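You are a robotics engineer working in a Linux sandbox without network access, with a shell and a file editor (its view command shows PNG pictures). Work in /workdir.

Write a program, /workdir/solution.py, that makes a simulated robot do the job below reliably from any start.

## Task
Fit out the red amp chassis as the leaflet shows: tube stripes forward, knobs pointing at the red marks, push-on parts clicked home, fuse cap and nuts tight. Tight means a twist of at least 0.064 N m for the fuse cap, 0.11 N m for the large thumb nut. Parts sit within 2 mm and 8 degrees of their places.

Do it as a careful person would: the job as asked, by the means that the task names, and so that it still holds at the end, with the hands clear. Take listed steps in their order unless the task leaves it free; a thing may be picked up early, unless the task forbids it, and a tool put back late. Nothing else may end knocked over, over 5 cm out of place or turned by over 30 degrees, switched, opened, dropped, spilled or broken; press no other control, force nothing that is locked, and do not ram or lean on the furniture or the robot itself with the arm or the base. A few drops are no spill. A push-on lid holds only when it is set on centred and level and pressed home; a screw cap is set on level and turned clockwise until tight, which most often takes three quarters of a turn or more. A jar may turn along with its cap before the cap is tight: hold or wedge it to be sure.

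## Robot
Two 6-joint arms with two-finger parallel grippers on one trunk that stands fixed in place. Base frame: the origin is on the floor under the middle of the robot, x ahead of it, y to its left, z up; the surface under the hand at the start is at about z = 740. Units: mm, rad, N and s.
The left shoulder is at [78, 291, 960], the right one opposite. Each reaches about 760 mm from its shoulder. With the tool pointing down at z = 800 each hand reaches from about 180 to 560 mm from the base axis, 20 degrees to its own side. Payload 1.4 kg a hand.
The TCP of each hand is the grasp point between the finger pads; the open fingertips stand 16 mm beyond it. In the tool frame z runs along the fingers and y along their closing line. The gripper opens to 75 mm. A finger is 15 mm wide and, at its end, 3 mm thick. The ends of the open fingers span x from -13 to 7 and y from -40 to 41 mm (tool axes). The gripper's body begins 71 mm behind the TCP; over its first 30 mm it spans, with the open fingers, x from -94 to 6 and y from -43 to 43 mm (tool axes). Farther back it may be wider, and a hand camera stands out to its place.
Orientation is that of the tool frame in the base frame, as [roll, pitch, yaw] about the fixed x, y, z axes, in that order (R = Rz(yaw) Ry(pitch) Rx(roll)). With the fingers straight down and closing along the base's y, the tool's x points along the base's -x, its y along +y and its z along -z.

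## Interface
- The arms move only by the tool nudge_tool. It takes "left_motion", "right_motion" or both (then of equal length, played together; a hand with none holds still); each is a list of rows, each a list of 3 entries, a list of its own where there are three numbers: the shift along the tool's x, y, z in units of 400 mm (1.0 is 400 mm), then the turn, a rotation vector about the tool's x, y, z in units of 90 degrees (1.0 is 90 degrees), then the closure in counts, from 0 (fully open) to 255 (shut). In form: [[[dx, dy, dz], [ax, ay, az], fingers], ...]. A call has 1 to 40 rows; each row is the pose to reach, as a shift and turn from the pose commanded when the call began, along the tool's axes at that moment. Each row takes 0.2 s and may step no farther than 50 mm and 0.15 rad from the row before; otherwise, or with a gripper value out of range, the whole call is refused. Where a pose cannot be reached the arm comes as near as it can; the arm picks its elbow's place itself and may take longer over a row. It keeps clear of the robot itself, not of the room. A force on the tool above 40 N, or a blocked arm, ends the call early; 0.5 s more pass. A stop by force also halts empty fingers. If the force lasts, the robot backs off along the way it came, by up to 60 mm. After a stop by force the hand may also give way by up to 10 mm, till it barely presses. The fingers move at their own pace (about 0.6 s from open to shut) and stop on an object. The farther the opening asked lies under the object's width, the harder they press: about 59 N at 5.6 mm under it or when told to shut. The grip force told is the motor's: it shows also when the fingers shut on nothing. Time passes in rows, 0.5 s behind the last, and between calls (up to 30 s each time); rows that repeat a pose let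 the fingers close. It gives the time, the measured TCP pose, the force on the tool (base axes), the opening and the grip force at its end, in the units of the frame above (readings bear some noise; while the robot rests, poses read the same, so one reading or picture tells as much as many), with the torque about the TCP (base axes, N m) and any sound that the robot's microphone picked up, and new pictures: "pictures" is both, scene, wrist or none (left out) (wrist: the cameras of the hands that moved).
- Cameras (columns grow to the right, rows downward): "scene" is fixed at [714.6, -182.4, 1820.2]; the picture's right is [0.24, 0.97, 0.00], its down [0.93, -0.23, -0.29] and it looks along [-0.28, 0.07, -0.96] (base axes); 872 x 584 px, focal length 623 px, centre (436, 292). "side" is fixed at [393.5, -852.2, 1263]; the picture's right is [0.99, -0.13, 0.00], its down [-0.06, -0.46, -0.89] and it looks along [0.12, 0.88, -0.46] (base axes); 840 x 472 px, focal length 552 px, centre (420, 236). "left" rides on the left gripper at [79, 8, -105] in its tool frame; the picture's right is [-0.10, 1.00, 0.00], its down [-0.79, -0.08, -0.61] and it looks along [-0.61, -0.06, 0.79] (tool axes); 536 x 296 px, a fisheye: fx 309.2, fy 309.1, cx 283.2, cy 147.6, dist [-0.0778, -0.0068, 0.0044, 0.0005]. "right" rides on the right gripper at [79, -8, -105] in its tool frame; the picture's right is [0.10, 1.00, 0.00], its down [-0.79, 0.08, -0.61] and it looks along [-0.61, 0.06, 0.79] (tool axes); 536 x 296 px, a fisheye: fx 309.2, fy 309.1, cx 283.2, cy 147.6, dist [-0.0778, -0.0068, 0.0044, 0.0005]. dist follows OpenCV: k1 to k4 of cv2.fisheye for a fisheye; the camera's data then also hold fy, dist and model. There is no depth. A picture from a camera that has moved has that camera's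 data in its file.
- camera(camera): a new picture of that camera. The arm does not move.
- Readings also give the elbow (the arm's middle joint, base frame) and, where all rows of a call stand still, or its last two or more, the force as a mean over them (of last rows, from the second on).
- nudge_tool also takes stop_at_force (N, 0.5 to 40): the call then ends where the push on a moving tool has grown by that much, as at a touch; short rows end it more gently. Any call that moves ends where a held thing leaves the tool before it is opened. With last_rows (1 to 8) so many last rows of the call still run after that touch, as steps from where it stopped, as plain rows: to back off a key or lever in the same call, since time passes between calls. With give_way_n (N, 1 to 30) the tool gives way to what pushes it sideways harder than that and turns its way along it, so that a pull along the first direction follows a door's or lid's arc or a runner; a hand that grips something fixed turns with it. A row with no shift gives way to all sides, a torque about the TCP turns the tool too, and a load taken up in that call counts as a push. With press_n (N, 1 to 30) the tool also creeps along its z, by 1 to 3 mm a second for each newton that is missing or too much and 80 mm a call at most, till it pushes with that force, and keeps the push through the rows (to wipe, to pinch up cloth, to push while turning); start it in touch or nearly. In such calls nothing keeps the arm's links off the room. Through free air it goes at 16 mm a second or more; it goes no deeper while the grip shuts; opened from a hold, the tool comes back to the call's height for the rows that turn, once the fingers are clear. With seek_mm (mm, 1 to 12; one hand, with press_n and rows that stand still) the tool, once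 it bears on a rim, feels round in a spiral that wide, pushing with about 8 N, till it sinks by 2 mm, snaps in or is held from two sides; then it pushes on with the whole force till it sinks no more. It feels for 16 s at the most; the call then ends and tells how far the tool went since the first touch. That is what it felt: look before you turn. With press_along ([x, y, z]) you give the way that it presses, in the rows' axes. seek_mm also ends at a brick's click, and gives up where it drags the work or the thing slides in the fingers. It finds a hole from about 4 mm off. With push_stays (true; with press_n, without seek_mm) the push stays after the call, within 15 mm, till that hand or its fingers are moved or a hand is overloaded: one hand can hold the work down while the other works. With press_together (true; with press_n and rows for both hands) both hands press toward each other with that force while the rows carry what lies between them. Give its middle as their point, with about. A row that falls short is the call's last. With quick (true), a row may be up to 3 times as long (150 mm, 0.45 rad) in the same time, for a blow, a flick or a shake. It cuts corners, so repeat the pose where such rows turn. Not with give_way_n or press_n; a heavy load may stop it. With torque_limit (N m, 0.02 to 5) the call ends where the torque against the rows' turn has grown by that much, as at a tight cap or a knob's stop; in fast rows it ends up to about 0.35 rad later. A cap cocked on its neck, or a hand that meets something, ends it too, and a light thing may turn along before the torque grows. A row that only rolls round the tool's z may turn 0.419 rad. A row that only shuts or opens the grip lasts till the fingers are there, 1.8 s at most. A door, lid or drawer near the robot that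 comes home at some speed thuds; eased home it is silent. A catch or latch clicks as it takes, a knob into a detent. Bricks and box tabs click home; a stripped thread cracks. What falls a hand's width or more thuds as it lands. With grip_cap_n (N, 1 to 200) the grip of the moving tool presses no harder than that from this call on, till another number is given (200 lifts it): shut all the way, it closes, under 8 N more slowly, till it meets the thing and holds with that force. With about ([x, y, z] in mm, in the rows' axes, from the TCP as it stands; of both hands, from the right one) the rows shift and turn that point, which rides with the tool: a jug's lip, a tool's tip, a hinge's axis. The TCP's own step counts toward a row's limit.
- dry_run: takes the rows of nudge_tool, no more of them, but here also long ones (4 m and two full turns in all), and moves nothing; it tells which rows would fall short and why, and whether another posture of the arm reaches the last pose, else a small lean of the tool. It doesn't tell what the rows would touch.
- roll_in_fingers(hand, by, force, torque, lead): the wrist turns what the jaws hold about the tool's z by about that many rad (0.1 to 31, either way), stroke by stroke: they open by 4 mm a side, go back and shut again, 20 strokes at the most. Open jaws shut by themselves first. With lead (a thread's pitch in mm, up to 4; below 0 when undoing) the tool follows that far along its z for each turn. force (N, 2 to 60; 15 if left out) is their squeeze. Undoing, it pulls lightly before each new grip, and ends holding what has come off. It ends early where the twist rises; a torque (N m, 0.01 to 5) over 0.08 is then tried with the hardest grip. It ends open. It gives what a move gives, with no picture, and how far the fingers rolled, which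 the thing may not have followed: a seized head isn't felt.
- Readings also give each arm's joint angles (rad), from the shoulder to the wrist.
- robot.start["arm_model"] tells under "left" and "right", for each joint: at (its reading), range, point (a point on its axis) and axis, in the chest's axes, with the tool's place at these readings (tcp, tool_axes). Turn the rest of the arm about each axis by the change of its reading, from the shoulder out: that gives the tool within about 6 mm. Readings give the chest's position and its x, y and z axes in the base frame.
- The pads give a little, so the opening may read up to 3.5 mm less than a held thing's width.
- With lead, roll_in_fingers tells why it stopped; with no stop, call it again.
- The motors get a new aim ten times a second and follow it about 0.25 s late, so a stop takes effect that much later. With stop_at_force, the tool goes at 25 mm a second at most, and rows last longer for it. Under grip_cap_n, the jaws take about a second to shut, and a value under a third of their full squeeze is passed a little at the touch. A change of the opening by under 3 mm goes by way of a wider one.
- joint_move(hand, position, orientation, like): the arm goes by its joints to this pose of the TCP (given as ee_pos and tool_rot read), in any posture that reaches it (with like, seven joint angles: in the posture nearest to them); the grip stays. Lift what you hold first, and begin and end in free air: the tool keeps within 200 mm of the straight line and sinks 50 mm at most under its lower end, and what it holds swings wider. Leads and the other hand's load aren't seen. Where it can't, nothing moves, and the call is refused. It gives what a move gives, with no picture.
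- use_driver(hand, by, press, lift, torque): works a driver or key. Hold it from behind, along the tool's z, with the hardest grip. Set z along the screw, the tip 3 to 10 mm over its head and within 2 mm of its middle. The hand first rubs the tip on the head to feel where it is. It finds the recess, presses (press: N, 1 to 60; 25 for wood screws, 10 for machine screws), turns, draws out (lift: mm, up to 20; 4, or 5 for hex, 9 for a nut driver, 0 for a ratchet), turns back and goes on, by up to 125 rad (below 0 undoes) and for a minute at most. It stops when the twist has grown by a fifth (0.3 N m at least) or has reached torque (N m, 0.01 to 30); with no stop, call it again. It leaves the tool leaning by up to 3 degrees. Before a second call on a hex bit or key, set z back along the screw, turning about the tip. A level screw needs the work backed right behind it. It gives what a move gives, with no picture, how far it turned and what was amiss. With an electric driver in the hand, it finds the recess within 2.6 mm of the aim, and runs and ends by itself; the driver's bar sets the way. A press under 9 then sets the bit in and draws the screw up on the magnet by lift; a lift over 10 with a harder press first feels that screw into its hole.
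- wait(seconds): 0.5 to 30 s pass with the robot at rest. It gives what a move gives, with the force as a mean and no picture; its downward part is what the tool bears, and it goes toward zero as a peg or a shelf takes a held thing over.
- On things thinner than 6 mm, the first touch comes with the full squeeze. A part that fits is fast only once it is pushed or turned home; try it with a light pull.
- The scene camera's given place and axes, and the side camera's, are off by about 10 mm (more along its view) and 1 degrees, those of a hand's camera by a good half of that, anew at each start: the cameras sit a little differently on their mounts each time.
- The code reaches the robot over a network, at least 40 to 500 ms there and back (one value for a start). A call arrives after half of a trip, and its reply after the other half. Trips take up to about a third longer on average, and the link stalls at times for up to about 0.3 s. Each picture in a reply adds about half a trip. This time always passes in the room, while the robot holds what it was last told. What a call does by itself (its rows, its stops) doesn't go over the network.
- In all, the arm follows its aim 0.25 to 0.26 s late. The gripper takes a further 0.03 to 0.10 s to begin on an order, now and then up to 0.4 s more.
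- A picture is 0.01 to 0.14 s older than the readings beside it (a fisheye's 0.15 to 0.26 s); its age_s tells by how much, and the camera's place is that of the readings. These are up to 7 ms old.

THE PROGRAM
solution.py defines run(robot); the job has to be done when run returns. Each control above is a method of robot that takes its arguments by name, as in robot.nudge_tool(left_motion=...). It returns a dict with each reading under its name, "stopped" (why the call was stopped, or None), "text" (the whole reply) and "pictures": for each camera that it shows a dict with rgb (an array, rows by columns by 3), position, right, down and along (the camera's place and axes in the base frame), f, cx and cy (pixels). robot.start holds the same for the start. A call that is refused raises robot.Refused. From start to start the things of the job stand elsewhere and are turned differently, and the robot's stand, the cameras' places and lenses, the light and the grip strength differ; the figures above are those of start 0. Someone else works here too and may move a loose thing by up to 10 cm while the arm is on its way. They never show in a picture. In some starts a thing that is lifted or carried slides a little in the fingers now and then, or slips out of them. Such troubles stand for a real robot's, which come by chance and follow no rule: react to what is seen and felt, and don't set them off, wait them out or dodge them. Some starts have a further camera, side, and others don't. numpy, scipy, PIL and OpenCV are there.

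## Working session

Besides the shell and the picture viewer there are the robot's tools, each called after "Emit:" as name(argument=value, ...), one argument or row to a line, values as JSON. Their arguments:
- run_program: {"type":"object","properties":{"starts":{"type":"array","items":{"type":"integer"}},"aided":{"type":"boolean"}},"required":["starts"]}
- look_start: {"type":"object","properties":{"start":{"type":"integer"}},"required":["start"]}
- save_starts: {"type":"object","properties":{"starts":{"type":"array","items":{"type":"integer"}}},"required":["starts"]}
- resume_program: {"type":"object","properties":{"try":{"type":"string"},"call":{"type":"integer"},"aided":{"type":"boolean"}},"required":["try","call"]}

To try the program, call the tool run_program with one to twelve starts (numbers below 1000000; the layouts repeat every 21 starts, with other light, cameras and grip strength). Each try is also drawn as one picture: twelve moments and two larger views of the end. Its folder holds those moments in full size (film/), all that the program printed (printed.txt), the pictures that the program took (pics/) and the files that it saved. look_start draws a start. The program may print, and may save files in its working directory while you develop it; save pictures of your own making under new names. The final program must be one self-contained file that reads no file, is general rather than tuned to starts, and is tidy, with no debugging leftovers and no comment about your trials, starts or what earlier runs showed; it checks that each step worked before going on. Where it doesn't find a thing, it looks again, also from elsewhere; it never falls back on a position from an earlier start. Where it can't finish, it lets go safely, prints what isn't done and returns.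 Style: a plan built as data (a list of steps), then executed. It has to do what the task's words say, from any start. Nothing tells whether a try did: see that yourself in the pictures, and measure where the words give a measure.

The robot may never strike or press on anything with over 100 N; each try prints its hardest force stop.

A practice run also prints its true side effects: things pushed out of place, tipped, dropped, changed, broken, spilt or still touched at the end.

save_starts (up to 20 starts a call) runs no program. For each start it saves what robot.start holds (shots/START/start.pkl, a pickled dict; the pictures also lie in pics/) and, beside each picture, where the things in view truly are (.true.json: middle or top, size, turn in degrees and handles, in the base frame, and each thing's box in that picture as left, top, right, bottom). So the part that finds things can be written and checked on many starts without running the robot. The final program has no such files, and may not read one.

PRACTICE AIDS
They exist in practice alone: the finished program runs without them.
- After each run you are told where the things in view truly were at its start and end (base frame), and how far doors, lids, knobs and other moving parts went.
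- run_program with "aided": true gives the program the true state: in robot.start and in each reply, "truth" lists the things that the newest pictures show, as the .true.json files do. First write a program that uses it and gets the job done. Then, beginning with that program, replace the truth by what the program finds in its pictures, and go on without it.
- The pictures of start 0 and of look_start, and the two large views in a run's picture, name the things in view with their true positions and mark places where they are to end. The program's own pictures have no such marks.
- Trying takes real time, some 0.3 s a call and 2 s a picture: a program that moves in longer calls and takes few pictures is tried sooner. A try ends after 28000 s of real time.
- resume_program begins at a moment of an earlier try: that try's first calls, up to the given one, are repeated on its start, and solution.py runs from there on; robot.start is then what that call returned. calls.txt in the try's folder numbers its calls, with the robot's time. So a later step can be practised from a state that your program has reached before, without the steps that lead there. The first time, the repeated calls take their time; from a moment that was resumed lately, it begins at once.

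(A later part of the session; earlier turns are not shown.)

Emit:
run_program(
  starts=[273,275,276,277,281,282,283,285,286,289,290,293],
  aided=true,
)

```text
start 273: the program ran to its end; ended at 704 s after 315 calls; force stops 0; side effects: none; picture: runs/025_start273/film.png
truly, at the start (base frame, mm): amp chassis middle [510.0, -5.0, 841.0], turned -90.0 degrees; ceramic fuse middle [485.0, -240.0, 765.0], turned -90.0 degrees; tube guard middle [343.0, -5.0, 766.0], turned -90.0 degrees; small preamp tube middle [540.0, 230.0, 780.0], turned -90.0 degrees; tube shield middle [374.0, 413.0, 773.0], turned -136.0 degrees; small preamp tube middle [557.0, 378.0, 768.0], turned 174.0 degrees; tube shield middle [321.0, 141.0, 782.0], turned -153.0 degrees; black power tube middle [640.0, -161.0, 755.0], turned 5.0 degrees; black power tube middle [642.0, -270.0, 783.0], turned -94.0 degrees; brown rectifier tube middle [496.0, -358.0, 766.0], turned 144.0 degrees; pointer knob middle [301.0, 226.0, 759.0], turned -169.0 degrees; pointer knob middle [372.0, 313.0, 759.0], turned 98.0 degrees; pointer knob middle [466.0, 348.0, 759.0], turned -97.0 degrees; green pilot jewel middle [328.0, -357.0, 758.0], turned 44.0 degrees; fuse cap middle [407.0, -220.0, 760.0], turned 52.0 degrees; large thumb nut middle [290.0, -221.0, 745.0], turned 106.0 degrees
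truly, at the end (base frame, mm): amp chassis middle [510.0, -5.0, 841.0], turned -90.0 degrees; ceramic fuse middle [485.0, -240.0, 765.0], turned -90.0 degrees; tube guard middle [343.0, -5.0, 766.0], turned -90.0 degrees; small preamp tube middle [540.0, 230.0, 780.0], turned -90.0 degrees; tube shield middle [374.0, 413.0, 773.0], turned -136.0 degrees; small preamp tube middle [557.0, 378.0, 768.0], turned 174.0 degrees; tube shield middle [321.0, 141.0, 782.0], turned -153.0 degrees; black power tube middle [500.0, -51.0, 849.0], turned -91.0 degrees; black power tube middle [500.0, 3.0, 849.0], turned -90.0 degrees; brown rectifier tube middle [500.0, -108.0, 859.0], turned -91.0 degrees; pointer knob middle [301.0, 226.0, 759.0], turned -169.0 degrees; pointer knob middle [372.0, 313.0, 759.0], turned 98.0 degrees; pointer knob middle [466.0, 348.0, 759.0], turned -97.0 degrees; green pilot jewel middle [328.0, -357.0, 758.0], turned 44.0 degrees; fuse cap middle [407.0, -220.0, 760.0], turned 52.0 degrees; large thumb nut middle [290.0, -221.0, 745.0], turned 106.0 degrees
not done []
cpu 95 s, 84 pictures, 315 calls, 703 s, 440 MB

start 275: the program ran to its end; ended at 1346 s after 527 calls; force stops 0; side effects: none; picture: runs/025_start275/film.png
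truly, at the start (base frame, mm): amp chassis middle [510.0, -55.0, 841.0], turned -90.0 degrees; ceramic fuse middle [485.0, -290.0, 765.0], turned -90.0 degrees; tube guard middle [343.0, -55.0, 766.0], turned -90.0 degrees; small preamp tube middle [504.0, 217.0, 777.0], turned -36.0 degrees; tube shield middle [338.0, 101.0, 782.0], turned 112.0 degrees; small preamp tube middle [546.0, 281.0, 777.0], turned 99.0 degrees; tube shield middle [408.0, 323.0, 773.0], turned -15.0 degrees; black power tube middle [488.0, -321.0, 764.0], turned -91.0 degrees; black power tube middle [604.0, -355.0, 792.0], turned 70.0 degrees; brown rectifier tube middle [431.0, -403.0, 766.0], turned -180.0 degrees; pointer knob middle [377.0, 179.0, 759.0], turned -115.0 degrees; pointer knob middle [287.0, 190.0, 753.0], turned 173.0 degrees; pointer knob middle [418.0, 267.0, 759.0], turned -90.0 degrees; green pilot jewel middle [607.0, -272.0, 758.0], turned -124.0 degrees; fuse cap middle [410.0, -290.0, 760.0], turned -90.0 degrees; large thumb nut middle [331.0, -218.0, 754.0], turned -64.0 degrees
truly, at the end (base frame, mm): amp chassis middle [510.0, -55.0, 841.0], turned -90.0 degrees; ceramic fuse middle [485.0, -290.0, 765.0], turned -90.0 degrees; tube guard middle [343.0, -55.0, 766.0], turned -90.0 degrees; small preamp tube middle [504.0, 217.0, 777.0], turned -36.0 degrees; tube shield middle [338.0, 101.0, 782.0], turned 112.0 degrees; small preamp tube middle [546.0, 281.0, 777.0], turned 99.0 degrees; tube shield middle [408.0, 323.0, 773.0], turned -15.0 degrees; black power tube middle [488.0, -321.0, 764.0], turned -91.0 degrees; black power tube middle [604.0, -355.0, 792.0], turned 70.0 degrees; brown rectifier tube middle [500.0, -158.0, 859.0], turned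 -93.0 degrees; pointer knob middle [444.0, -65.0, 817.0], turned -91.0 degrees; pointer knob middle [444.0, 55.0, 817.0], turned -90.0 degrees; pointer knob middle [444.0, -5.0, 817.0], turned -90.0 degrees; green pilot jewel middle [607.0, -272.0, 758.0], turned -124.0 degrees; fuse cap middle [410.0, -290.0, 760.0], turned -90.0 degrees; large thumb nut middle [331.0, -218.0, 754.0], turned -64.0 degrees
rectifier: it does not sit as the leaflet shows
rectifier: it does not sit as the leaflet shows
first knob: the hand is held off its place
third knob: no way to take the knob
not done []
cpu 605 s, 172 pictures, 527 calls, 1346 s, 498 MB

start 276: the program ran to its end; ended at 1485 s after 606 calls; force stops 0; side effects: none; picture: runs/025_start276/film.png
truly, at the start (base frame, mm): amp chassis middle [408.0, 27.0, 841.0], turned -91.0 degrees; ceramic fuse middle [385.0, -240.0, 765.0], turned -90.0 degrees; tube guard middle [243.0, -5.0, 766.0], turned -90.0 degrees; small preamp tube middle [435.0, 254.0, 766.0], turned -172.0 degrees; tube shield middle [518.0, 228.0, 782.0], turned -88.0 degrees; small preamp tube middle [421.0, 342.0, 777.0], turned 77.0 degrees; tube shield middle [338.0, 329.0, 782.0], turned -106.0 degrees; black power tube middle [535.0, -219.0, 783.0], turned 130.0 degrees; black power tube middle [446.0, -391.0, 759.0], turned -56.0 degrees; brown rectifier tube middle [411.0, -389.0, 761.0], turned 0.0 degrees; pointer knob middle [251.0, 171.0, 759.0], turned -89.0 degrees; pointer knob middle [314.0, 254.0, 759.0], turned -153.0 degrees; pointer knob middle [246.0, 290.0, 759.0], turned 108.0 degrees; green pilot jewel middle [570.0, -329.0, 748.0], turned 54.0 degrees; fuse cap middle [349.0, -204.0,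 760.0], turned -106.0 degrees; large thumb nut middle [247.0, -150.0, 754.0], turned 128.0 degrees
truly, at the end (base frame, mm): amp chassis middle [408.0, 27.0, 841.0], turned -91.0 degrees; ceramic fuse middle [385.0, -240.0, 765.0], turned -90.0 degrees; tube guard middle [243.0, -5.0, 766.0], turned -90.0 degrees; small preamp tube middle [435.0, 254.0, 765.0], turned -172.0 degrees; tube shield middle [518.0, 228.0, 782.0], turned -88.0 degrees; small preamp tube middle [421.0, 342.0, 777.0], turned 77.0 degrees; tube shield middle [338.0, 329.0, 782.0], turned -106.0 degrees; black power tube middle [399.0, 35.0, 849.0], turned -87.0 degrees; black power tube middle [398.0, -19.0, 849.0], turned -90.0 degrees; brown rectifier tube middle [568.0, -110.0, 758.0], turned 119.0 degrees; pointer knob middle [252.0, 171.0, 759.0], turned -89.0 degrees; pointer knob middle [314.0, 254.0, 759.0], turned -153.0 degrees; pointer knob middle [246.0, 290.0, 759.0], turned 108.0 degrees; green pilot jewel middle [339.0, -47.0, 817.0], turned -105.0 degrees; fuse cap middle [349.0, -204.0, 760.0], turned -106.0 degrees; large thumb nut middle [247.0, -150.0, 754.0], turned 128.0 degrees
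tifier: stopped in row 5 (right hand): the arm was blocked; the commanded pose is now the measured one
rectifier: stopped in row 5 (right hand): the arm was blocked (forearm on something outside); the commanded pose is now the measured one
rectifier: stopped in row 3 (right hand): the arm was blocked (forearm on something outside); the commanded pose is now the measured one
rectifier: stopped in row 5 (right hand): the arm was blocked; the commanded pose is now the measured one
rectifier: stopped in row 5 (right hand): the arm was blocked (forearm on something outside); the commanded pose is now the measured one
rectifier: stopped in row 7 (right hand): the arm was blocked; the commanded pose is now the measured one
rectifier: stopped in row 5 (right hand): the arm was blocked; the commanded pose is now the measured one
rectifier: stopped in row 5 (right hand): the arm was blocked; the commanded pose is now the measured one
rectifier: stopped in row 5 (right hand): the arm was blocked (forearm on something outside); the commanded pose is now the measured one
rectifier: stopped in row 2 (right hand): the arm was blocked; the commanded pose is now the measured one
rectifier: stopped in row 7 (right hand): the arm was blocked; the commanded pose is now the measured one
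rectifier: stopped in row 5 (right hand): the arm was blocked (forearm on something outside); the commanded pose is now the measured one
rectifier: stopped in row 5 (right hand): the arm was blocked (forearm on something outside); the commanded pose is now the measured one
rectifier: stopped in row 5 (right hand): the arm was blocked; the commanded pose is now the measured one
rectifier: stopped in row 3 (right hand): the arm was blocked (forearm on something outside); the commanded pose is now the measured one
rectifier: stopped in row 5 (right hand): the arm was blocked (forearm on something outside); the commanded pose is now the measured one
rectifier: stopped in row 5 (right hand): the arm was blocked (forearm on something outside); the commanded pose is now the measured one
rectifier: stopped in row 7 (right hand): the arm was blocked (forearm on something outside); the commanded pose is now the measured one
FAILED rectifier Lost('the rectifier does not go on')
first power tube: it does not sit as the leaflet shows
second power tube: it does not sit as the leaflet shows
second power tube: it does not sit as the leaflet shows
not done [4]
cpu 187 s, 134 pictures, 606 calls, 1485 s, 441 MB

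start 277: the program ran to its end; ended at 1960 s after 689 calls; force stops 0; side effects: none; picture: runs/025_start277/film.png
truly, at the start (base frame, mm): amp chassis middle [410.0, 45.0, 841.0], turned -90.0 degrees; ceramic fuse middle [385.0, -190.0, 765.0], turned -90.0 degrees; tube guard middle [243.0, 45.0, 766.0], turned -90.0 degrees; small preamp tube middle [446.0, 308.0, 777.0], turned -178.0 degrees; tube shield middle [447.0, 448.0, 773.0], turned 92.0 degrees; small preamp tube middle [456.0, 389.0, 777.0], turned -157.0 degrees; tube shield middle [317.0, 446.0, 773.0], turned -153.0 degrees; black power tube middle [460.0, -190.0, 794.0], turned -90.0 degrees; black power tube middle [460.0, -265.0, 794.0], turned -90.0 degrees; brown rectifier tube middle [396.0, -310.0, 766.0], turned 125.0 degrees; pointer knob middle [217.0, 275.0, 759.0], turned -125.0 degrees; pointer knob middle [320.0, 335.0, 759.0], turned -126.0 degrees; pointer knob middle [236.0, 352.0, 759.0], turned 127.0 degrees; green pilot jewel middle [548.0, -157.0, 749.0], turned -13.0 degrees; fuse cap middle [331.0, -246.0, 760.0], turned -84.0 degrees; large thumb nut middle [210.0, -101.0, 754.0], turned 149.0 degrees
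truly, at the end (base frame, mm): amp chassis middle [410.0, 45.0, 841.0], turned -90.0 degrees; tube guard middle [243.0, 45.0, 766.0], turned -90.0 degrees; small preamp tube middle [446.0, 308.0, 777.0], turned -178.0 degrees; tube shield middle [447.0, 448.0, 773.0], turned 92.0 degrees; small preamp tube middle [456.0, 389.0, 777.0], turned -157.0 degrees; tube shield middle [317.0, 446.0, 773.0], turned -153.0 degrees; black power tube middle [460.0, -190.0, 794.0], turned -90.0 degrees; black power tube middle [460.0, -265.0, 794.0], turned -90.0 degrees; brown rectifier tube middle [400.0, -58.0, 859.0], turned -91.0 degrees; pointer knob middle [217.0, 275.0, 759.0], turned -125.0 degrees; pointer knob middle [320.0, 335.0, 759.0], turned -126.0 degrees; pointer knob middle [236.0, 352.0, 759.0], turned 127.0 degrees; green pilot jewel middle [548.0, -157.0, 749.0], turned -13.0 degrees; fuse cap middle [331.0, -246.0, 760.0], turned -84.0 degrees; large thumb nut middle [210.0, -101.0, 754.0], turned 149.0 degrees; large thumb nut middle [292.0, -242.0, 754.0], turned 51.0 degrees
pilot jewel: no way to take the jewel
pilot jewel: no way to take the jewel
pilot jewel: no way to take the jewel
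pilot jewel: no way to take the jewel
pilot jewel: no way to take the jewel
pilot jewel: no way to take the jewel
pilot jewel: no way to take the jewel
pilot jewel: no way to take the jewel
pilot jewel: no way to take the jewel
pilot jewel: no way to take the jewel
pilot jewel: no way to take the jewel
pilot jewel: no way to take the jewel
pilot jewel: no way to take the jewel
pilot jewel: no way to take the jewel
pilot jewel: no way to take the jewel
FAILED pilot jewel Lost('the pilot jewel does not go on')
not done [11]
cpu 863 s, 300 pictures, 689 calls, 1959 s, 441 MB

start 281: the program ran to its end; ended at 953 s after 384 calls; force stops 0; side effects: none; picture: runs/025_start281/film.png
truly, at the start (base frame, mm): amp chassis middle [560.0, -5.0, 841.0], turned -90.0 degrees; ceramic fuse middle [535.0, -240.0, 765.0], turned -90.0 degrees; tube guard middle [393.0, -5.0, 766.0], turned -90.0 degrees; small preamp tube middle [621.0, 235.0, 777.0], turned -111.0 degrees; tube shield middle [560.0, 227.0, 782.0], turned -90.0 degrees; small preamp tube middle [587.0, 341.0, 777.0], turned -43.0 degrees; tube shield middle [468.0, 331.0, 782.0], turned -70.0 degrees; black power tube middle [610.0, -240.0, 794.0], turned -90.0 degrees; black power tube middle [661.0, -344.0, 792.0], turned -161.0 degrees; brown rectifier tube middle [565.0, -366.0, 766.0], turned 160.0 degrees; pointer knob middle [366.0, 215.0, 759.0], turned -47.0 degrees; pointer knob middle [509.0, 262.0, 759.0], turned 68.0 degrees; pointer knob middle [420.0, 373.0, 751.0], turned 156.0 degrees; green pilot jewel middle [686.0, -171.0, 749.0], turned 133.0 degrees; fuse cap middle [425.0, -276.0, 760.0], turned 61.0 degrees; large thumb nut middle [360.0, -169.0, 754.0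], turned -159.0 degrees
truly, at the end (base frame, mm): amp chassis middle [560.0, -5.0, 841.0], turned -90.0 degrees; ceramic fuse middle [535.0, -240.0, 765.0], turned -90.0 degrees; tube guard middle [393.0, -5.0, 766.0], turned -90.0 degrees; small preamp tube middle [621.0, 235.0, 777.0], turned -111.0 degrees; tube shield middle [560.0, 227.0, 782.0], turned -90.0 degrees; small preamp tube middle [587.0, 341.0, 777.0], turned -43.0 degrees; tube shield middle [468.0, 331.0, 782.0], turned -70.0 degrees; black power tube middle [610.0, -240.0, 794.0], turned -90.0 degrees; black power tube middle [661.0, -344.0, 792.0], turned -161.0 degrees; brown rectifier tube middle [550.0, -108.0, 859.0], turned -93.0 degrees; pointer knob middle [366.0, 215.0, 759.0], turned -47.0 degrees; pointer knob middle [494.0, 105.0, 817.0], turned -89.0 degrees; pointer knob middle [420.0, 373.0, 751.0], turned 156.0 degrees; green pilot jewel middle [686.0, -171.0, 749.0], turned 133.0 degrees; fuse cap middle [425.0, -276.0, 760.0], turned 61.0 degrees; large thumb nut middle [360.0, -169.0, 754.0], turned -159.0 degrees
pilot jewel: the hand is held off its place
pilot jewel: out of reach
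pilot jewel: no way to take the jewel
pilot jewel: the hand is held off its place
pilot jewel: no way to take the jewel
pilot jewel: no way to take the jewel
pilot jewel: no way to take the jewel
pilot jewel: no way to take the jewel
pilot jewel: no way to take the jewel
pilot jewel: no way to take the jewel
pilot jewel: no way to take the jewel
pilot jewel: no way to take the jewel
pilot jewel: no way to take the jewel
pilot jewel: no way to take the jewel
pilot jewel: no way to take the jewel
pilot jewel: no way to take the jewel
pilot jewel: no way to take the jewel
pilot jewel: no way to take the jewel
pilot jewel: no way to take the jewel
pilot jewel: no way to take the jewel
pilot jewel: no way to take the jewel
pilot jewel: no way to take the jewel
pilot jewel: no way to take the jewel
pilot jewel: no way to take the jewel
pilot jewel: no way to take the jewel
FAILED pilot jewel Lost('the pilot jewel does not go on')
not done [11]
cpu 249 s, 148 pictures, 384 calls, 952 s, 441 MB

start 282: the program ran to its end; ended at 1281 s after 541 calls; force stops 0; side effects: none; picture: runs/025_start282/film.png
truly, at the start (base frame, mm): amp chassis middle [560.0, -5.0, 841.0], turned -90.0 degrees; ceramic fuse middle [535.0, -240.0, 765.0], turned -90.0 degrees; tube guard middle [393.0, -5.0, 766.0], turned -90.0 degrees; small preamp tube middle [588.0, 265.0, 777.0], turned -86.0 degrees; tube shield middle [736.0, 160.0, 773.0], turned -162.0 degrees; small preamp tube middle [570.0, 332.0, 777.0], turned 27.0 degrees; tube shield middle [484.0, 197.0, 782.0], turned 112.0 degrees; black power tube middle [693.0, -285.0, 783.0], turned -102.0 degrees; black power tube middle [709.0, -324.0, 756.0], turned -109.0 degrees; brown rectifier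 tube middle [511.0, -345.0, 767.0], turned 57.0 degrees; pointer knob middle [389.0, 194.0, 759.0], turned 84.0 degrees; pointer knob middle [365.0, 248.0, 759.0], turned 13.0 degrees; pointer knob middle [395.0, 318.0, 759.0], turned 10.0 degrees; green pilot jewel middle [716.0, -298.0, 748.0], turned -25.0 degrees; fuse cap middle [437.0, -291.0, 760.0], turned 49.0 degrees; large thumb nut middle [417.0, -217.0, 754.0], turned 142.0 degrees
truly, at the end (base frame, mm): amp chassis middle [560.0, -5.0, 841.0], turned -90.0 degrees; ceramic fuse middle [535.0, -240.0, 765.0], turned -90.0 degrees; tube guard middle [393.0, -5.0, 766.0], turned -90.0 degrees; small preamp tube middle [588.0, 265.0, 777.0], turned -86.0 degrees; tube shield middle [736.0, 160.0, 773.0], turned -162.0 degrees; small preamp tube middle [570.0, 332.0, 777.0], turned 27.0 degrees; tube shield middle [484.0, 197.0, 782.0], turned 112.0 degrees; black power tube middle [550.0, 3.0, 849.0], turned -90.0 degrees; black power tube middle [550.0, -51.0, 849.0], turned -90.0 degrees; brown rectifier tube middle [550.0, -108.0, 859.0], turned -88.0 degrees; pointer knob middle [389.0, 194.0, 759.0], turned 84.0 degrees; pointer knob middle [365.0, 248.0, 759.0], turned 13.0 degrees; pointer knob middle [395.0, 318.0, 759.0], turned 10.0 degrees; green pilot jewel middle [492.0, -80.0, 817.0], turned -174.0 degrees; fuse cap middle [437.0, -291.0, 760.0], turned 49.0 degrees; large thumb nut middle [417.0, -217.0, 754.0], turned 142.0 degrees
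pilot jewel: it does not find its way in
pilot jewel: it does not find its way in
not done []
cpu 249 s, 133 pictures, 541 calls, 1280 s, 441 MB

start 283: the program ran to its end; ended at 2691 s after 1203 calls; force stops 0; side effects: none; picture: runs/025_start283/film.png
truly, at the start (base frame, mm): amp chassis middle [510.0, -5.0, 841.0], turned -90.0 degrees; ceramic fuse middle [485.0, -240.0, 765.0], turned -90.0 degrees; tube guard middle [343.0, -5.0, 766.0], turned -90.0 degrees; small preamp tube middle [582.0, 195.0, 759.0], turned 47.0 degrees; tube shield middle [402.0, 314.0, 782.0], turned 126.0 degrees; small preamp tube middle [524.0, 260.0, 777.0], turned -19.0 degrees; tube shield middle [586.0, 329.0, 782.0], turned 165.0 degrees; black power tube middle [631.0, -276.0, 783.0], turned 171.0 degrees; black power tube middle [644.0, -337.0, 783.0], turned 3.0 degrees; brown rectifier tube middle [588.0, -438.0, 758.0], turned 121.0 degrees; pointer knob middle [354.0, 180.0, 759.0], turned 40.0 degrees; pointer knob middle [424.0, 207.0, 759.0], turned -134.0 degrees; pointer knob middle [351.0, 274.0, 759.0], turned 112.0 degrees; green pilot jewel middle [524.0, -377.0, 749.0], turned 88.0 degrees; fuse cap middle [428.0, -201.0, 760.0], turned 2.0 degrees; large thumb nut middle [388.0, -185.0, 754.0], turned 94.0 degrees
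truly, at the end (base frame, mm): amp chassis middle [510.0, -5.0, 841.0], turned -90.0 degrees; ceramic fuse middle [485.0, -240.0, 765.0], turned -90.0 degrees; tube guard middle [343.0, -5.0, 766.0], turned -90.0 degrees; small preamp tube middle [500.0, 133.0, 838.0], turned -89.0 degrees; tube shield middle [402.0, 314.0, 782.0], turned 126.0 degrees; small preamp tube middle [500.0, 85.0, 838.0], turned -90.0 degrees; tube shield middle [586.0, 329.0, 782.0], turned 165.0 degrees; black power tube middle [631.0, -276.0, 783.0], turned 171.0 degrees; black power tube middle [644.0, -337.0, 783.0], turned 3.0 degrees; brown rectifier tube middle [500.0, -108.0, 859.0], turned -89.0 degrees; pointer knob middle [355.0, 180.0, 759.0], turned 40.0 degrees; pointer knob middle [424.0, 207.0, 759.0], turned -134.0 degrees; pointer knob middle [351.0, 274.0, 759.0], turned 112.0 degrees; green pilot jewel middle [460.0, -109.0, 813.0], turned 28.0 degrees; fuse cap middle [428.0, -201.0, 760.0], turned 2.0 degrees; large thumb nut middle [388.0, -185.0, 754.0], turned 94.0 degrees
pilot jewel: it does not click home
pilot jewel: it did not come up in the fingers
pilot jewel: it did not come up in the fingers
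pilot jewel: it did not come up in the fingers
pilot jewel: it did not come up in the fingers
pilot jewel: it did not come up in the fingers
pilot jewel: it did not come up in the fingers
pilot jewel: it did not come up in the fingers
pilot jewel: it did not come up in the fingers
pilot jewel: the hand is held off its place
pilot jewel: it did not come up in the fingers
pilot jewel: it is no longer where it was
FAILED pilot jewel Lost('the pilot jewel does not go on')
not done [11]
cpu 796 s, 479 pictures, 1203 calls, 2690 s, 477 MB

start 285: the program ran to its end; ended at 2068 s after 930 calls; force stops 1, the hardest at 40 N; side effects: none; picture: runs/025_start285/film.png
truly, at the start (base frame, mm): amp chassis middle [510.0, 45.0, 841.0], turned -90.0 degrees; ceramic fuse middle [485.0, -190.0, 765.0], turned -90.0 degrees; tube guard middle [343.0, 45.0, 766.0], turned -90.0 degrees; small preamp tube middle [540.0, 280.0, 780.0], turned -90.0 degrees; tube shield middle [622.0, 439.0, 754.0], turned -15.0 degrees; small preamp tube middle [540.0, 393.0, 777.0], turned -134.0 degrees; tube shield middle [354.0, 437.0, 773.0], turned -157.0 degrees; black power tube middle [650.0, -164.0, 759.0], turned 107.0 degrees; black power tube middle [504.0, -393.0, 755.0], turned 88.0 degrees; brown rectifier tube middle [441.0, -280.0, 767.0], turned 175.0 degrees; pointer knob middle [353.0, 219.0, 759.0], turned 128.0 degrees; pointer knob middle [412.0, 289.0, 759.0], turned -15.0 degrees; pointer knob middle [464.0, 391.0, 759.0], turned -173.0 degrees; green pilot jewel middle [507.0, -420.0, 748.0], turned -32.0 degrees; fuse cap middle [397.0, -153.0, 760.0], turned -167.0 degrees; large thumb nut middle [334.0, -135.0, 754.0], turned 88.0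 degrees
truly, at the end (base frame, mm): amp chassis middle [510.0, 45.0, 841.0], turned -90.0 degrees; tube guard middle [343.0, 45.0, 766.0], turned -90.0 degrees; small preamp tube middle [540.0, 280.0, 780.0], turned -90.0 degrees; tube shield middle [601.0, 445.0, 754.0], turned 165.0 degrees; small preamp tube middle [540.0, 393.0, 777.0], turned -134.0 degrees; tube shield middle [354.0, 437.0, 773.0], turned -157.0 degrees; black power tube middle [500.0, -1.0, 849.0], turned -91.0 degrees; black power tube middle [500.0, 53.0, 849.0], turned -92.0 degrees; brown rectifier tube middle [500.0, -58.0, 859.0], turned -90.0 degrees; pointer knob middle [353.0, 219.0, 759.0], turned 128.0 degrees; pointer knob middle [413.0, 289.0, 759.0], turned -15.0 degrees; pointer knob middle [464.0, 391.0, 759.0], turned -173.0 degrees; green pilot jewel middle [442.0, -30.0, 817.0], turned -92.0 degrees; fuse cap middle [397.0, -153.0, 760.0], turned -167.0 degrees; large thumb nut middle [334.0, -135.0, 754.0], turned 88.0 degrees; large thumb nut middle [323.0, -249.0, 754.0], turned -122.0 degrees
rectifier: it does not find its way in
rectifier: it does not find its way in
rectifier: it does not find its way in
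rectifier: the hand is held off its place
rectifier: the hand is held off its place
rectifier: the hand is held off its place
rectifier: the hand is held off its place
rectifier: the hand is held off its place
rectifier: the hand is held off its place
rectifier: the hand is held off its place
rectifier: the hand is held off its place
rectifier: the hand is held off its place
rectifier: the hand is held off its place
rectifier: the hand is held off its place
rectifier: the hand is held off its place
rectifier: the hand is held off its place
rectifier: the hand is held off its place
rectifier: the hand is held off its place
rectifier: the hand is held off its place
rectifier: the hand is held off its place
rectifier: the hand is held off its place
first power tube: it did not come up in the fingers
first power tube: stopped in row 2 (right hand): the force on the tool passed its limit at 40 N (the readings are from after the stop); the commanded pose is now the measured one
pilot jewel: it is no longer where it was
not done []
cpu 495 s, 216 pictures, 930 calls, 2067 s, 471 MB

start 286: the program ran to its end; ended at 723 s after 347 calls; force stops 0; side effects: none; picture: runs/025_start286/film.png
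truly, at the start (base frame, mm): amp chassis middle [460.0, 95.0, 841.0], turned -90.0 degrees; ceramic fuse middle [435.0, -140.0, 765.0], turned -90.0 degrees; tube guard middle [293.0, 95.0, 766.0], turned -90.0 degrees; small preamp tube middle [490.0, 330.0, 780.0], turned -90.0 degrees; tube shield middle [556.0, 363.0, 782.0], turned 24.0 degrees; small preamp tube middle [508.0, 415.0, 777.0], turned -150.0 degrees; tube shield middle [610.0, 179.0, 773.0], turned -161.0 degrees; black power tube middle [643.0, -162.0, 755.0], turned -167.0 degrees; black power tube middle [498.0, -292.0, 760.0], turned 174.0 degrees; brown rectifier tube middle [372.0, -366.0, 758.0], turned -130.0 degrees; pointer knob middle [217.0, 276.0, 749.0], turned 138.0 degrees; pointer knob middle [322.0, 332.0, 759.0], turned 161.0 degrees; pointer knob middle [272.0, 366.0, 759.0], turned -14.0 degrees; green pilot jewel middle [260.0, -189.0, 758.0], turned 101.0 degrees; fuse cap middle [342.0, -115.0, 760.0], turned -132.0 degrees; large thumb nut middle [294.0, -126.0, 754.0], turned 27.0 degrees
truly, at the end (base frame, mm): amp chassis middle [460.0, 95.0, 841.0], turned -90.0 degrees; tube guard middle [293.0, 95.0, 766.0], turned -90.0 degrees; small preamp tube middle [490.0, 330.0, 780.0], turned -90.0 degrees; tube shield middle [556.0, 363.0, 782.0], turned 24.0 degrees; small preamp tube middle [508.0, 415.0, 777.0], turned -150.0 degrees; tube shield middle [610.0, 179.0, 773.0], turned -161.0 degrees; black power tube middle [450.0, 49.0, 849.0], turned -89.0 degrees; black power tube middle [450.0, 103.0, 849.0], turned -90.0 degrees; brown rectifier tube middle [450.0, -8.0, 859.0], turned -89.0 degrees; pointer knob middle [217.0, 276.0, 749.0], turned 138.0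 degrees; pointer knob middle [322.0, 332.0, 759.0], turned 161.0 degrees; pointer knob middle [394.0, 205.0, 817.0], turned -90.0 degrees; green pilot jewel middle [260.0, -189.0, 758.0], turned 101.0 degrees; fuse cap middle [342.0, -115.0, 760.0], turned -132.0 degrees; large thumb nut middle [294.0, -126.0, 754.0], turned 27.0 degrees; large thumb nut middle [327.0, -178.0, 754.0], turned -57.0 degrees
not done []
cpu 109 s, 88 pictures, 347 calls, 723 s, 441 MB

start 289: the program ran to its end; ended at 677 s after 288 calls; force stops 0; side effects: none; picture: runs/025_start289/film.png
truly, at the start (base frame, mm): amp chassis middle [510.0, 45.0, 841.0], turned -90.0 degrees; ceramic fuse middle [485.0, -190.0, 765.0], turned -90.0 degrees; tube guard middle [343.0, 45.0, 766.0], turned -90.0 degrees; small preamp tube middle [525.0, 383.0, 777.0], turned 29.0 degrees; tube shield middle [465.0, 389.0, 782.0], turned 159.0 degrees; small preamp tube middle [568.0, 431.0, 768.0], turned 176.0 degrees; tube shield middle [658.0, 348.0, 754.0], turned -82.0 degrees; black power tube middle [652.0, -151.0, 783.0], turned -59.0 degrees; black power tube middle [653.0, -242.0, 783.0], turned -114.0 degrees; brown rectifier tube middle [518.0, -334.0, 761.0], turned 20.0 degrees; pointer knob middle [316.0, 251.0, 759.0], turned 133.0 degrees; pointer knob middle [324.0, 347.0, 759.0], turned 134.0 degrees; pointer knob middle [286.0, 409.0, 750.0], turned 22.0 degrees; green pilot jewel middle [303.0, -273.0, 758.0], turned 133.0 degrees; fuse cap middle [453.0, -153.0, 760.0], turned 172.0 degrees; large thumb nut middle [366.0, -142.0, 754.0], turned 72.0 degrees
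truly, at the end (base frame, mm): amp chassis middle [510.0, 45.0, 841.0], turned -90.0 degrees; tube guard middle [343.0, 45.0, 766.0], turned -90.0 degrees; small preamp tube middle [525.0, 383.0, 777.0], turned 29.0 degrees; tube shield middle [465.0, 389.0, 782.0], turned 159.0 degrees; small preamp tube middle [568.0, 431.0, 768.0], turned 176.0 degrees; tube shield middle [658.0, 348.0, 754.0], turned -82.0 degrees; black power tube middle [652.0, -151.0, 783.0], turned -59.0 degrees; black power tube middle [653.0, -242.0, 783.0], turned -114.0 degrees; brown rectifier tube middle [500.0, -58.0, 859.0], turned -88.0 degrees; pointer knob middle [316.0, 251.0, 759.0], turned 133.0 degrees; pointer knob middle [324.0, 347.0, 759.0], turned 134.0 degrees; pointer knob middle [286.0, 409.0, 750.0], turned 22.0 degrees; green pilot jewel middle [303.0, -273.0, 758.0], turned 133.0 degrees; fuse cap middle [442.0, -90.0, 829.0], turned 102.0 degrees; large thumb nut middle [366.0, -142.0, 754.0], turned 72.0 degrees; large thumb nut middle [331.0, -209.0, 754.0], turned 92.0 degrees
not done []
cpu 86 s, 72 pictures, 288 calls, 677 s, 441 MB

start 290: the program ran to its end; ended at 898 s after 375 calls; force stops 0; side effects: none; picture: runs/025_start290/film.png
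truly, at the start (base frame, mm): amp chassis middle [460.0, 95.0, 841.0], turned -90.0 degrees; ceramic fuse middle [435.0, -140.0, 765.0], turned -90.0 degrees; tube guard middle [293.0, 95.0, 766.0], turned -90.0 degrees; small preamp tube middle [499.0, 304.0, 777.0], turned -19.0 degrees; tube shield middle [276.0, 243.0, 782.0], turned -165.0 degrees; small preamp tube middle [504.0, 416.0, 777.0], turned -20.0 degrees; tube shield middle [414.0, 452.0, 782.0], turned -2.0 degrees; black power tube middle [598.0, -195.0, 783.0], turned 129.0 degrees; black power tube middle [472.0, -297.0, 755.0], turned 131.0 degrees; brown rectifier tube middle [439.0, -282.0, 792.0], turned -28.0 degrees; pointer knob middle [407.0, 293.0, 759.0], turned -101.0 degrees; pointer knob middle [216.0, 325.0, 749.0], turned 34.0 degrees; pointer knob middle [264.0, 394.0, 759.0], turned -100.0 degrees; green pilot jewel middle [401.0, -105.0, 758.0], turned 60.0 degrees; fuse cap middle [382.0, -159.0, 760.0], turned 118.0 degrees; large thumb nut middle [356.0, -104.0, 754.0], turned -120.0 degrees
truly, at the end (base frame, mm): amp chassis middle [460.0, 95.0, 841.0], turned -90.0 degrees; ceramic fuse middle [435.0, -140.0, 765.0], turned -90.0 degrees; tube guard middle [293.0, 95.0, 766.0], turned -90.0 degrees; small preamp tube middle [499.0, 304.0, 777.0], turned -19.0 degrees; tube shield middle [276.0, 243.0, 782.0], turned -165.0 degrees; small preamp tube middle [504.0, 416.0, 777.0], turned -20.0 degrees; tube shield middle [414.0, 452.0, 782.0], turned -2.0 degrees; black power tube middle [598.0, -195.0, 783.0], turned 129.0 degrees; black power tube middle [472.0, -297.0, 755.0], turned 131.0 degrees; brown rectifier tube middle [450.0, -8.0, 859.0], turned -92.0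 degrees; pointer knob middle [394.0, 145.0, 817.0], turned -91.0 degrees; pointer knob middle [394.0, 205.0, 817.0], turned -93.0 degrees; pointer knob middle [394.0, 85.0, 817.0], turned -89.0 degrees; green pilot jewel middle [401.0, -105.0, 758.0], turned 60.0 degrees; fuse cap middle [382.0, -159.0, 760.0], turned 118.0 degrees; large thumb nut middle [356.0, -104.0, 754.0], turned -120.0 degrees
rectifier: it does not sit as the leaflet shows
solution.py:2630: RuntimeWarning: invalid value encountered in arccos
  return '%s cost %.1f final %s width %.0f'%(m.arm.hand,m.cost,m.final,m.width)+(' tool pitch %.0f'%(np.arccos(-(m.target@m.grasp)[Z,Z])/DEG)+' to '+str(m.target[:3,3])+' t%.0f'%(np.arccos(np.clip(m.target[Z,Z],-1,1))/DEG) if m.target is not None else ' FETCH')
not done []
cpu 121 s, 91 pictures, 375 calls, 898 s, 440 MB

start 293: the program ran to its end; ended at 524 s after 219 calls; force stops 0; side effects: none; picture: runs/025_start293/film.png
truly, at the start (base frame, mm): amp chassis middle [460.0, 45.0, 841.0], turned -90.0 degrees; ceramic fuse middle [435.0, -190.0, 765.0], turned -90.0 degrees; tube guard middle [293.0, 45.0, 766.0], turned -90.0 degrees; small preamp tube middle [516.0, 293.0, 777.0], turned 162.0 degrees; tube shield middle [388.0, 361.0, 782.0], turned 29.0 degrees; small preamp tube middle [528.0, 332.0, 777.0], turned -74.0 degrees; tube shield middle [468.0, 449.0, 773.0], turned 18.0 degrees; black power tube middle [555.0, -162.0, 792.0], turned 59.0 degrees; black power tube middle [510.0, -265.0, 794.0], turned -90.0 degrees; brown rectifier tube middle [407.0, -290.0, 767.0], turned 50.0 degrees; pointer knob middle [377.0, 275.0, 759.0], turned -13.0 degrees; pointer knob middle [332.0, 300.0, 759.0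], turned -90.0 degrees; pointer knob middle [265.0, 342.0, 759.0], turned -178.0 degrees; green pilot jewel middle [605.0, -127.0, 749.0], turned -103.0 degrees; fuse cap middle [337.0, -232.0, 760.0], turned -3.0 degrees; large thumb nut middle [234.0, -145.0, 745.0], turned 47.0 degrees
truly, at the end (base frame, mm): amp chassis middle [460.0, 45.0, 841.0], turned -90.0 degrees; ceramic fuse middle [435.0, -190.0, 765.0], turned -90.0 degrees; tube guard middle [293.0, 45.0, 766.0], turned -90.0 degrees; small preamp tube middle [516.0, 293.0, 777.0], turned 162.0 degrees; tube shield middle [388.0, 361.0, 782.0], turned 29.0 degrees; small preamp tube middle [528.0, 332.0, 777.0], turned -74.0 degrees; tube shield middle [468.0, 449.0, 773.0], turned 18.0 degrees; black power tube middle [555.0, -162.0, 792.0], turned 59.0 degrees; black power tube middle [510.0, -265.0, 794.0], turned -90.0 degrees; brown rectifier tube middle [450.0, -58.0, 859.0], turned -90.0 degrees; pointer knob middle [377.0, 275.0, 759.0], turned -13.0 degrees; pointer knob middle [332.0, 300.0, 759.0], turned -90.0 degrees; pointer knob middle [265.0, 342.0, 759.0], turned -178.0 degrees; green pilot jewel middle [392.0, -30.0, 817.0], turned -120.0 degrees; fuse cap middle [337.0, -232.0, 760.0], turned -3.0 degrees; large thumb nut middle [234.0, -145.0, 745.0], turned 47.0 degrees
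pilot jewel: out of reach
not done []
cpu 97 s, 65 pictures, 219 calls, 523 s, 441 MB
```

```bash
cd /workdir; for s in 276 285; do echo "=== $s"; awk '/==== step 4/,/==== step 5/' runs/025_start$s/trace.txt | grep -v "  pic\|near \|slid\|height\|File\|\^\^\|~~" | cut -c1-210 | head -64; done
```

```text
=== 276
  61  144s ==== step 4 rectifier
  65  183s     refined find rectifier[   1.4 -382.1  762.2] t101 y-119 p0.20/0.04 | true-est [-0.4 -1.9 -1.2] t100 y90
  67  188s     refined find rectifier[   1.7 -382.2  762.1] t101 y-119 p0.20/0.04 | true-est [-0.7 -1.8 -1.1] t100 y90
  69  194s     refined find rectifier[   1.6 -382.3  762. ] t101 y-119 p0.20/0.04 | true-est [-0.6 -1.7 -1. ] t100 y90
  69  194s inspected rectifier[   2.  -383.   761.4] t98 y-120 -> rectifier[   1.6 -382.3  762. ] t101 y-119 p0.20/0.04 | true-est [-0.6 -1.7 -1. ] t100 y90 score 72
  69  194s plan pick right cost 9.0 final False width 26 FETCH grasp at [ 5.4 -3.2 92.5] pick pitch 7
  72  207s    settled pick 0.1deg [-0.  -0.4  0.1]
  73  207s     refined fit rectifier[   1.8 -383.8  762. ] t102 y-119 p0.20/0.04 | true-est [-0.8 -0.2 -1. ] t100 y90
  75  213s    settled pick 0.1deg [-0.  -0.4 -0.3]
  76  215s    shut 45 N open 29.4
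  78  218s ## rectifier: it did not come up in the fingers
  83  229s     refined find rectifier[   1.1 -382.5  761.7] t98 y-121 p0.20/0.04 | true-est [-1.1 -0.5 -0.7] t100 y90
  85  234s     refined find rectifier[   1.1 -382.6  761.6] t98 y-121 p0.23/0.05 | true-est [-1.1 -0.4 -0.6] t100 y90
  87  240s     refined find rectifier[   1.  -382.7  761.5] t98 y-121 p0.14/0.06 | true-est [-1.  -0.3 -0.5] t100 y90
  87  240s inspected rectifier[   1.8 -383.8  762. ] t102 y-119 -> rectifier[   1.  -382.7  761.5] t98 y-121 p0.14/0.06 | true-est [-1.  -0.3 -0.5] t100 y90 score 66
  87  240s plan pick right cost 9.6 final False width 32 FETCH grasp at [ 0.5  6.4 96.3] pick pitch 37
  90  253s    settled pick 0.1deg [-0.2  0.4  0.1]
  91  253s     refined fit rectifier[   1.7 -382.6  761.9] t99 y-120 p0.14/0.06 | true-est [-1.7 -0.4 -0.9] t100 y90
  93  259s    settled pick 0.3deg [-0.  -0.3  0.3]
  94  260s    shut 45 N open 31.0
  95  262s plan carry right cost 6.0 final False width 32 tool pitch 62 to [ -25.  -310.   751.4] t0
  96  270s    !! hover/go/follow [] stopped in row 31 (right hand): the arm was blocked; the commanded pose is now the measured one 
  96  270s ## rectifier: stopped in row 31 (right hand): the arm was blocked; the commanded pose is now the measured one
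  97  271s plan carry right cost 6.0 final False width 32 tool pitch 62 to [ -25.  -310.   751.4] t0
  98  274s    !! hover/go/follow [] stopped in row 5 (right hand): the arm was blocked (forearm on something outside); the commanded pose is now the measured one 
  98  274s ## rectifier: stopped in row 5 (right hand): the arm was blocked (forearm on something outside); the commanded pose is now the measured one
  99  275s plan carry right cost 6.0 final False width 32 tool pitch 62 to [ -25.  -310.   751.4] t0
 100  278s    !! hover/go/follow [] stopped in row 7 (right hand): the arm was blocked (forearm on something outside); the commanded pose is now the measured one 
 100  278s ## rectifier: stopped in row 7 (right hand): the arm was blocked (forearm on something outside); the commanded pose is now the measured one
 101  279s plan carry right cost 6.0 final False width 32 tool pitch 62 to [ -25.  -310.   751.4] t0
 102  282s    !! hover/go/follow [] stopped in row 3 (right hand): the arm was blocked; the commanded pose is now the measured one 
 102  282s ## rectifier: stopped in row 3 (right hand): the arm was blocked; the commanded pose is now the measured one
 103  283s plan carry right cost 6.0 final False width 32 tool pitch 62 to [ -25.  -310.   751.4] t0
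 104  285s    !! hover/go/follow [] stopped in row 5 (right hand): the arm was blocked; the commanded pose is now the measured one 
 104  285s ## rectifier: stopped in row 5 (right hand): the arm was blocked; the commanded pose is now the measured one
 105  287s plan carry right cost 6.0 final False width 32 tool pitch 62 to [ -25.  -310.   751.4] t0
 106  290s    !! hover/go/follow [] stopped in row 7 (right hand): the arm was blocked; the commanded pose is now the measured one 
 106  290s ## rectifier: stopped in row 7 (right hand): the arm was blocked; the commanded pose is now the measured one
 107  291s plan carry right cost 6.0 final False width 32 tool pitch 62 to [ -25.  -310.   751.4] t0
 108  294s    !! hover/go/follow [] stopped in row 5 (right hand): the arm was blocked; the commanded pose is now the measured one 
 108  294s ## rectifier: stopped in row 5 (right hand): the arm was blocked; the commanded pose is now the measured one
 109  295s plan carry right cost 6.0 final False width 32 tool pitch 62 to [ -25.  -310.   751.4] t0
 110  298s    !! hover/go/follow [] stopped in row 5 (right hand): the arm was blocked (forearm on something outside); the commanded pose is now the measured one 
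 110  298s ## rectifier: stopped in row 5 (right hand): the arm was blocked (forearm on something outside); the commanded pose is now the measured one
 111  299s plan carry right cost 6.0 final False width 32 tool pitch 62 to [ -25.  -310.   751.4] t0
 112  301s    !! hover/go/follow [] stopped in row 3 (right hand): the arm was blocked (forearm on something outside); the commanded pose is now the measured one 
 112  301s ## rectifier: stopped in row 3 (right hand): the arm was blocked (forearm on something outside); the commanded pose is now the measured one
 113  302s plan carry right cost 6.0 final False width 32 tool pitch 62 to [ -25.  -310.   751.4] t0
 114  305s    !! hover/go/follow [] stopped in row 5 (right hand): the arm was blocked; the commanded pose is now the measured one 
 114  305s ## rectifier: stopped in row 5 (right hand): the arm was blocked; the commanded pose is now the measured one
 115  306s plan carry right cost 6.0 final False width 32 tool pitch 62 to [ -25.  -310.   751.4] t0
 116  309s    !! hover/go/follow [] stopped in row 5 (right hand): the arm was blocked (forearm on something outside); the commanded pose is now the measured one 
 116  309s ## rectifier: stopped in row 5 (right hand): the arm was blocked (forearm on something outside); the commanded pose is now the measured one
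 117  310s plan carry right cost 6.0 final False width 32 tool pitch 62 to [ -25.  -310.   751.4] t0
 118  313s    !! hover/go/follow [] stopped in row 7 (right hand): the arm was blocked; the commanded pose is now the measured one 
 118  313s ## rectifier: stopped in row 7 (right hand): the arm was blocked; the commanded pose is now the measured one
 119  315s plan carry right cost 6.0 final False width 32 tool pitch 62 to [ -25.  -310.   751.4] t0
 120  317s    !! hover/go/follow [] stopped in row 5 (right hand): the arm was blocked; the commanded pose is now the measured one 
 120  317s ## rectifier: stopped in row 5 (right hand): the arm was blocked; the commanded pose is now the measured one
 121  319s plan carry right cost 6.0 final False width 32 tool pitch 62 to [ -25.  -310.   751.4] t0
 122  321s    !! hover/go/follow [] stopped in row 5 (right hand): the arm was blocked; the commanded pose is now the measured one 
 122  321s ## rectifier: stopped in row 5 (right hand): the arm was blocked; the commanded pose is now the measured one
 123  323s plan carry right cost 6.0 final False width 32 tool pitch 62 to [ -25.  -310.   751.4] t0
 124  325s    !! hover/go/follow [] stopped in row 5 (right hand): the arm was blocked (forearm on something outside); the commanded pose is now the measured one 
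=== 285
  60  123s ==== step 4 rectifier
  64  160s     refined find rectifier[ -68.5 -326.7  767.8] t84 y83 p0.20/0.04 | true-est [-0.5  1.7 -0.8] t86 y-95
  66  168s     refined find rectifier[ -68.6 -326.6  767.7] t84 y83 p0.21/0.04 | true-est [-0.4  1.6 -0.7] t86 y-95
  68  172s     refined find rectifier[ -68.6 -326.5  767.7] t84 y83 p0.21/0.04 | true-est [-0.4  1.5 -0.7] t86 y-95
  68  172s inspected rectifier[ -68.5 -326.   767.8] t84 y82 -> rectifier[ -68.6 -326.5  767.7] t84 y83 p0.21/0.04 | true-est [-0.4  1.5 -0.7] t86 y-95 score 51
  68  172s plan pick right cost 6.4 final False width 36 FETCH grasp at [ 5.   1.4 49.1] pick pitch 9
  71  184s    settled pick 0.2deg [ 0.5 -0.1  0.1]
  72  184s     refined fit rectifier[ -68.6 -327.1  766.7] t84 y82 p0.21/0.04 | true-est [-0.4  2.1  0.3] t86 y-95
  74  188s    settled pick 0.1deg [0.  0.5 0.4]
  75  190s    shut 45 N open 34.5
  76  191s plan carry right cost 14.0 final False width 36 tool pitch 12 to [-171.2 -510.4  755.4] t87
  78  197s    settled hover 0.4deg [ 1.5 -0.4  1.8]
  79  197s    held rectifier[-146.9 -464.8  781.1] t87 y60 p0.21/0.04 | true-est [ 0.9  1.8 -0.1] t89 y-116 open 34.5
  82  203s    settled set_down 0.1deg [ 0.  -0.4  0.3]
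  90  215s     refined find rectifier[-146.6 -464.7  757.6] t87 y63 p0.21/0.04 | true-est [-0.4  1.7  0.4] t87 y-114
  92  220s     refined find rectifier[-146.4 -465.1  757.7] t87 y63 p0.23/0.05 | true-est [-0.6  2.1  0.3] t87 y-114
  94  224s     refined find rectifier[-146.4 -465.2  757.7] t87 y63 p0.23/0.05 | true-est [-0.6  2.2  0.3] t87 y-114
  94  224s inspected rectifier[-146.2 -464.   758.2] t87 y60 -> rectifier[-146.4 -465.2  757.7] t87 y63 p0.23/0.05 | true-est [-0.6  2.2  0.3] t87 y-114 score 70
  94  224s plan pick right cost 6.4 final False width 38 tool pitch 60 to [ -25.  -310.   751.4] t0 grasp at [ 3.8  1.  64.1] pick pitch 27
  97  234s    settled pick 0.3deg [0.7 0.1 0.8]
  98  234s     refined fit rectifier[-147.9 -465.8  757.5] t87 y64 p0.23/0.05 | true-est [0.9 2.8 0.5] t87 y-114
 101  241s    settled pick 0.1deg [ 0.2  0.3 -0. ]
 102  243s    shut 45 N open 37.4
 103  244s plan carry right cost 6.0 final False width 38 tool pitch 60 to [ -25.  -310.   751.4] t0
 106  256s    settled hover 0.1deg [0.6 0.2 0.7]
 107  256s    held rectifier[ -25.6 -310.2  828.2] t0 y135 p0.23/0.05 | true-est [-3.4  2.2  0.8] t0 y-168 open 37.1
 108  258s    shut 45 N open 37.1
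 110  261s    settled insert 0.3deg [-0.   0.6 -0. ]
 112  264s    settled insert 0.1deg [0.2 0.1 0.7]
 123  279s     refined find rectifier[ -27.2 -309.5  803.4] t0 y178 p0.38/0.08 | true-est [ 0.2  0.5 -0.4] t0 y-169
 125  284s     refined find rectifier[ -27.  -309.6  803.5] t0 y178 p0.39/0.08 | true-est [-0.   0.6 -0.5] t0 y-169
 127  288s     refined find rectifier[ -26.8 -309.8  803.7] t0 y178 p0.39/0.08 | true-est [-0.2  0.8 -0.7] t0 y-169
 127  288s inspected rectifier[ -24.  -310.8  803.9] t0 y135 -> rectifier[ -26.8 -309.8  803.7] t0 y178 p0.39/0.08 | true-est [-0.2  0.8 -0.7] t0 y-169 score 40
 127  288s plan pick right cost 0.0 final True width 38 tool pitch 0 to [ -25.  -310.   751.4] t0 grasp at [-0.7 -2.7 68. ] pick pitch 0
 130  295s    settled pick 0.2deg [0.1 0.1 0.6]
 131  295s     refined fit rectifier[ -27.2 -310.   804. ] t0 y178 p0.39/0.08 | true-est [ 0.2  1.  -1. ] t0 y-169
 133  300s    settled pick 0.2deg [ 0.2 -0.1  0.2]
 134  302s    shut 45 N open 37.0
 135  303s plan carry right cost 0.0 final True width 38 tool pitch 0 to [ -25.  -310.   751.4] t0
 138  315s    settled hover 0.2deg [0.6 0.3 2.4]
 139  315s    held rectifier[ -26.  -310.6  826. ] t0 y5 p0.38/0.08 | true-est [  0.    2.6 -11. ] t3 y24 open 35.6
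 143  324s    settled insert 0.3deg [ 0.8 -1.   0.7]
 171  382s ## rectifier: it does not find its way in
 172  383s plan carry right cost 8.7 final False width 38 tool pitch 0 to [  50.  -310.   751.4] t0
 174  390s    settled hover 0.1deg [-0.3 -0.2  1.1]
 175  390s    held rectifier[  50.1 -309.6  827.4] t0 y30 p0.38/0.08 | true-est [ -1.1   2.6 -11.4] t2 y50 open 35.8
 178  396s    settled insert 0.3deg [ 0.2 -0.3  0.2]
 181  401s    settled insert 0.1deg [ 0.1 -0.7  0.3]
 209  459s ## rectifier: it does not find its way in
 210  460s plan carry right cost 14.3 final False width 38 tool pitch 0 to [  50.  -235.   751.4] t0
 214  477s    settled hover 0.2deg [ 0.2 -0.5 -0.3]
 215  477s    held rectifier[  49.4 -234.7  828.6] t0 y180 p0.38/0.08 | true-est [ -0.4  -0.3 -11.6] t2 y-160 open 35.5
 217  480s    settled insert 0.2deg [0.6 0.2 0.3]
 221  488s    settled insert 0.2deg [-0.6 -0.3  0. ]
 249  546s ## rectifier: it does not find its way in
 250  547s plan carry right cost 0.0 final True width 38 tool pitch 0 to [-145. -465.  740.] t0
 252  558s    settled hover 0.1deg [-0.1 -0.7  1.9]
 253  558s    held rectifier[-145.4 -464.1  815.2] t0 y-21 p0.38/0.08 | true-est [  0.4   3.1 -11.2] t2 y0 open 35.5
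 258  567s ## rectifier: the hand is held off its place
 259  568s plan carry right cost 6.0 final False width 38 tool pitch 0 to [-145. -465.  740.] t0
 261  578s    settled hover 0.2deg [ 0.4 -0.3  1.6]
 262  578s    held rectifier[-145.9 -464.5  815.6] t0 y-150 p0.38/0.08 | true-est [ -0.1  -0.5 -11.6] t1 y-129 open 35.5
 267  588s ## rectifier: the hand is held off its place
 268  589s plan carry right cost 6.0 final False width 38 tool pitch 0 to [-145. -465.  740.] t0
```

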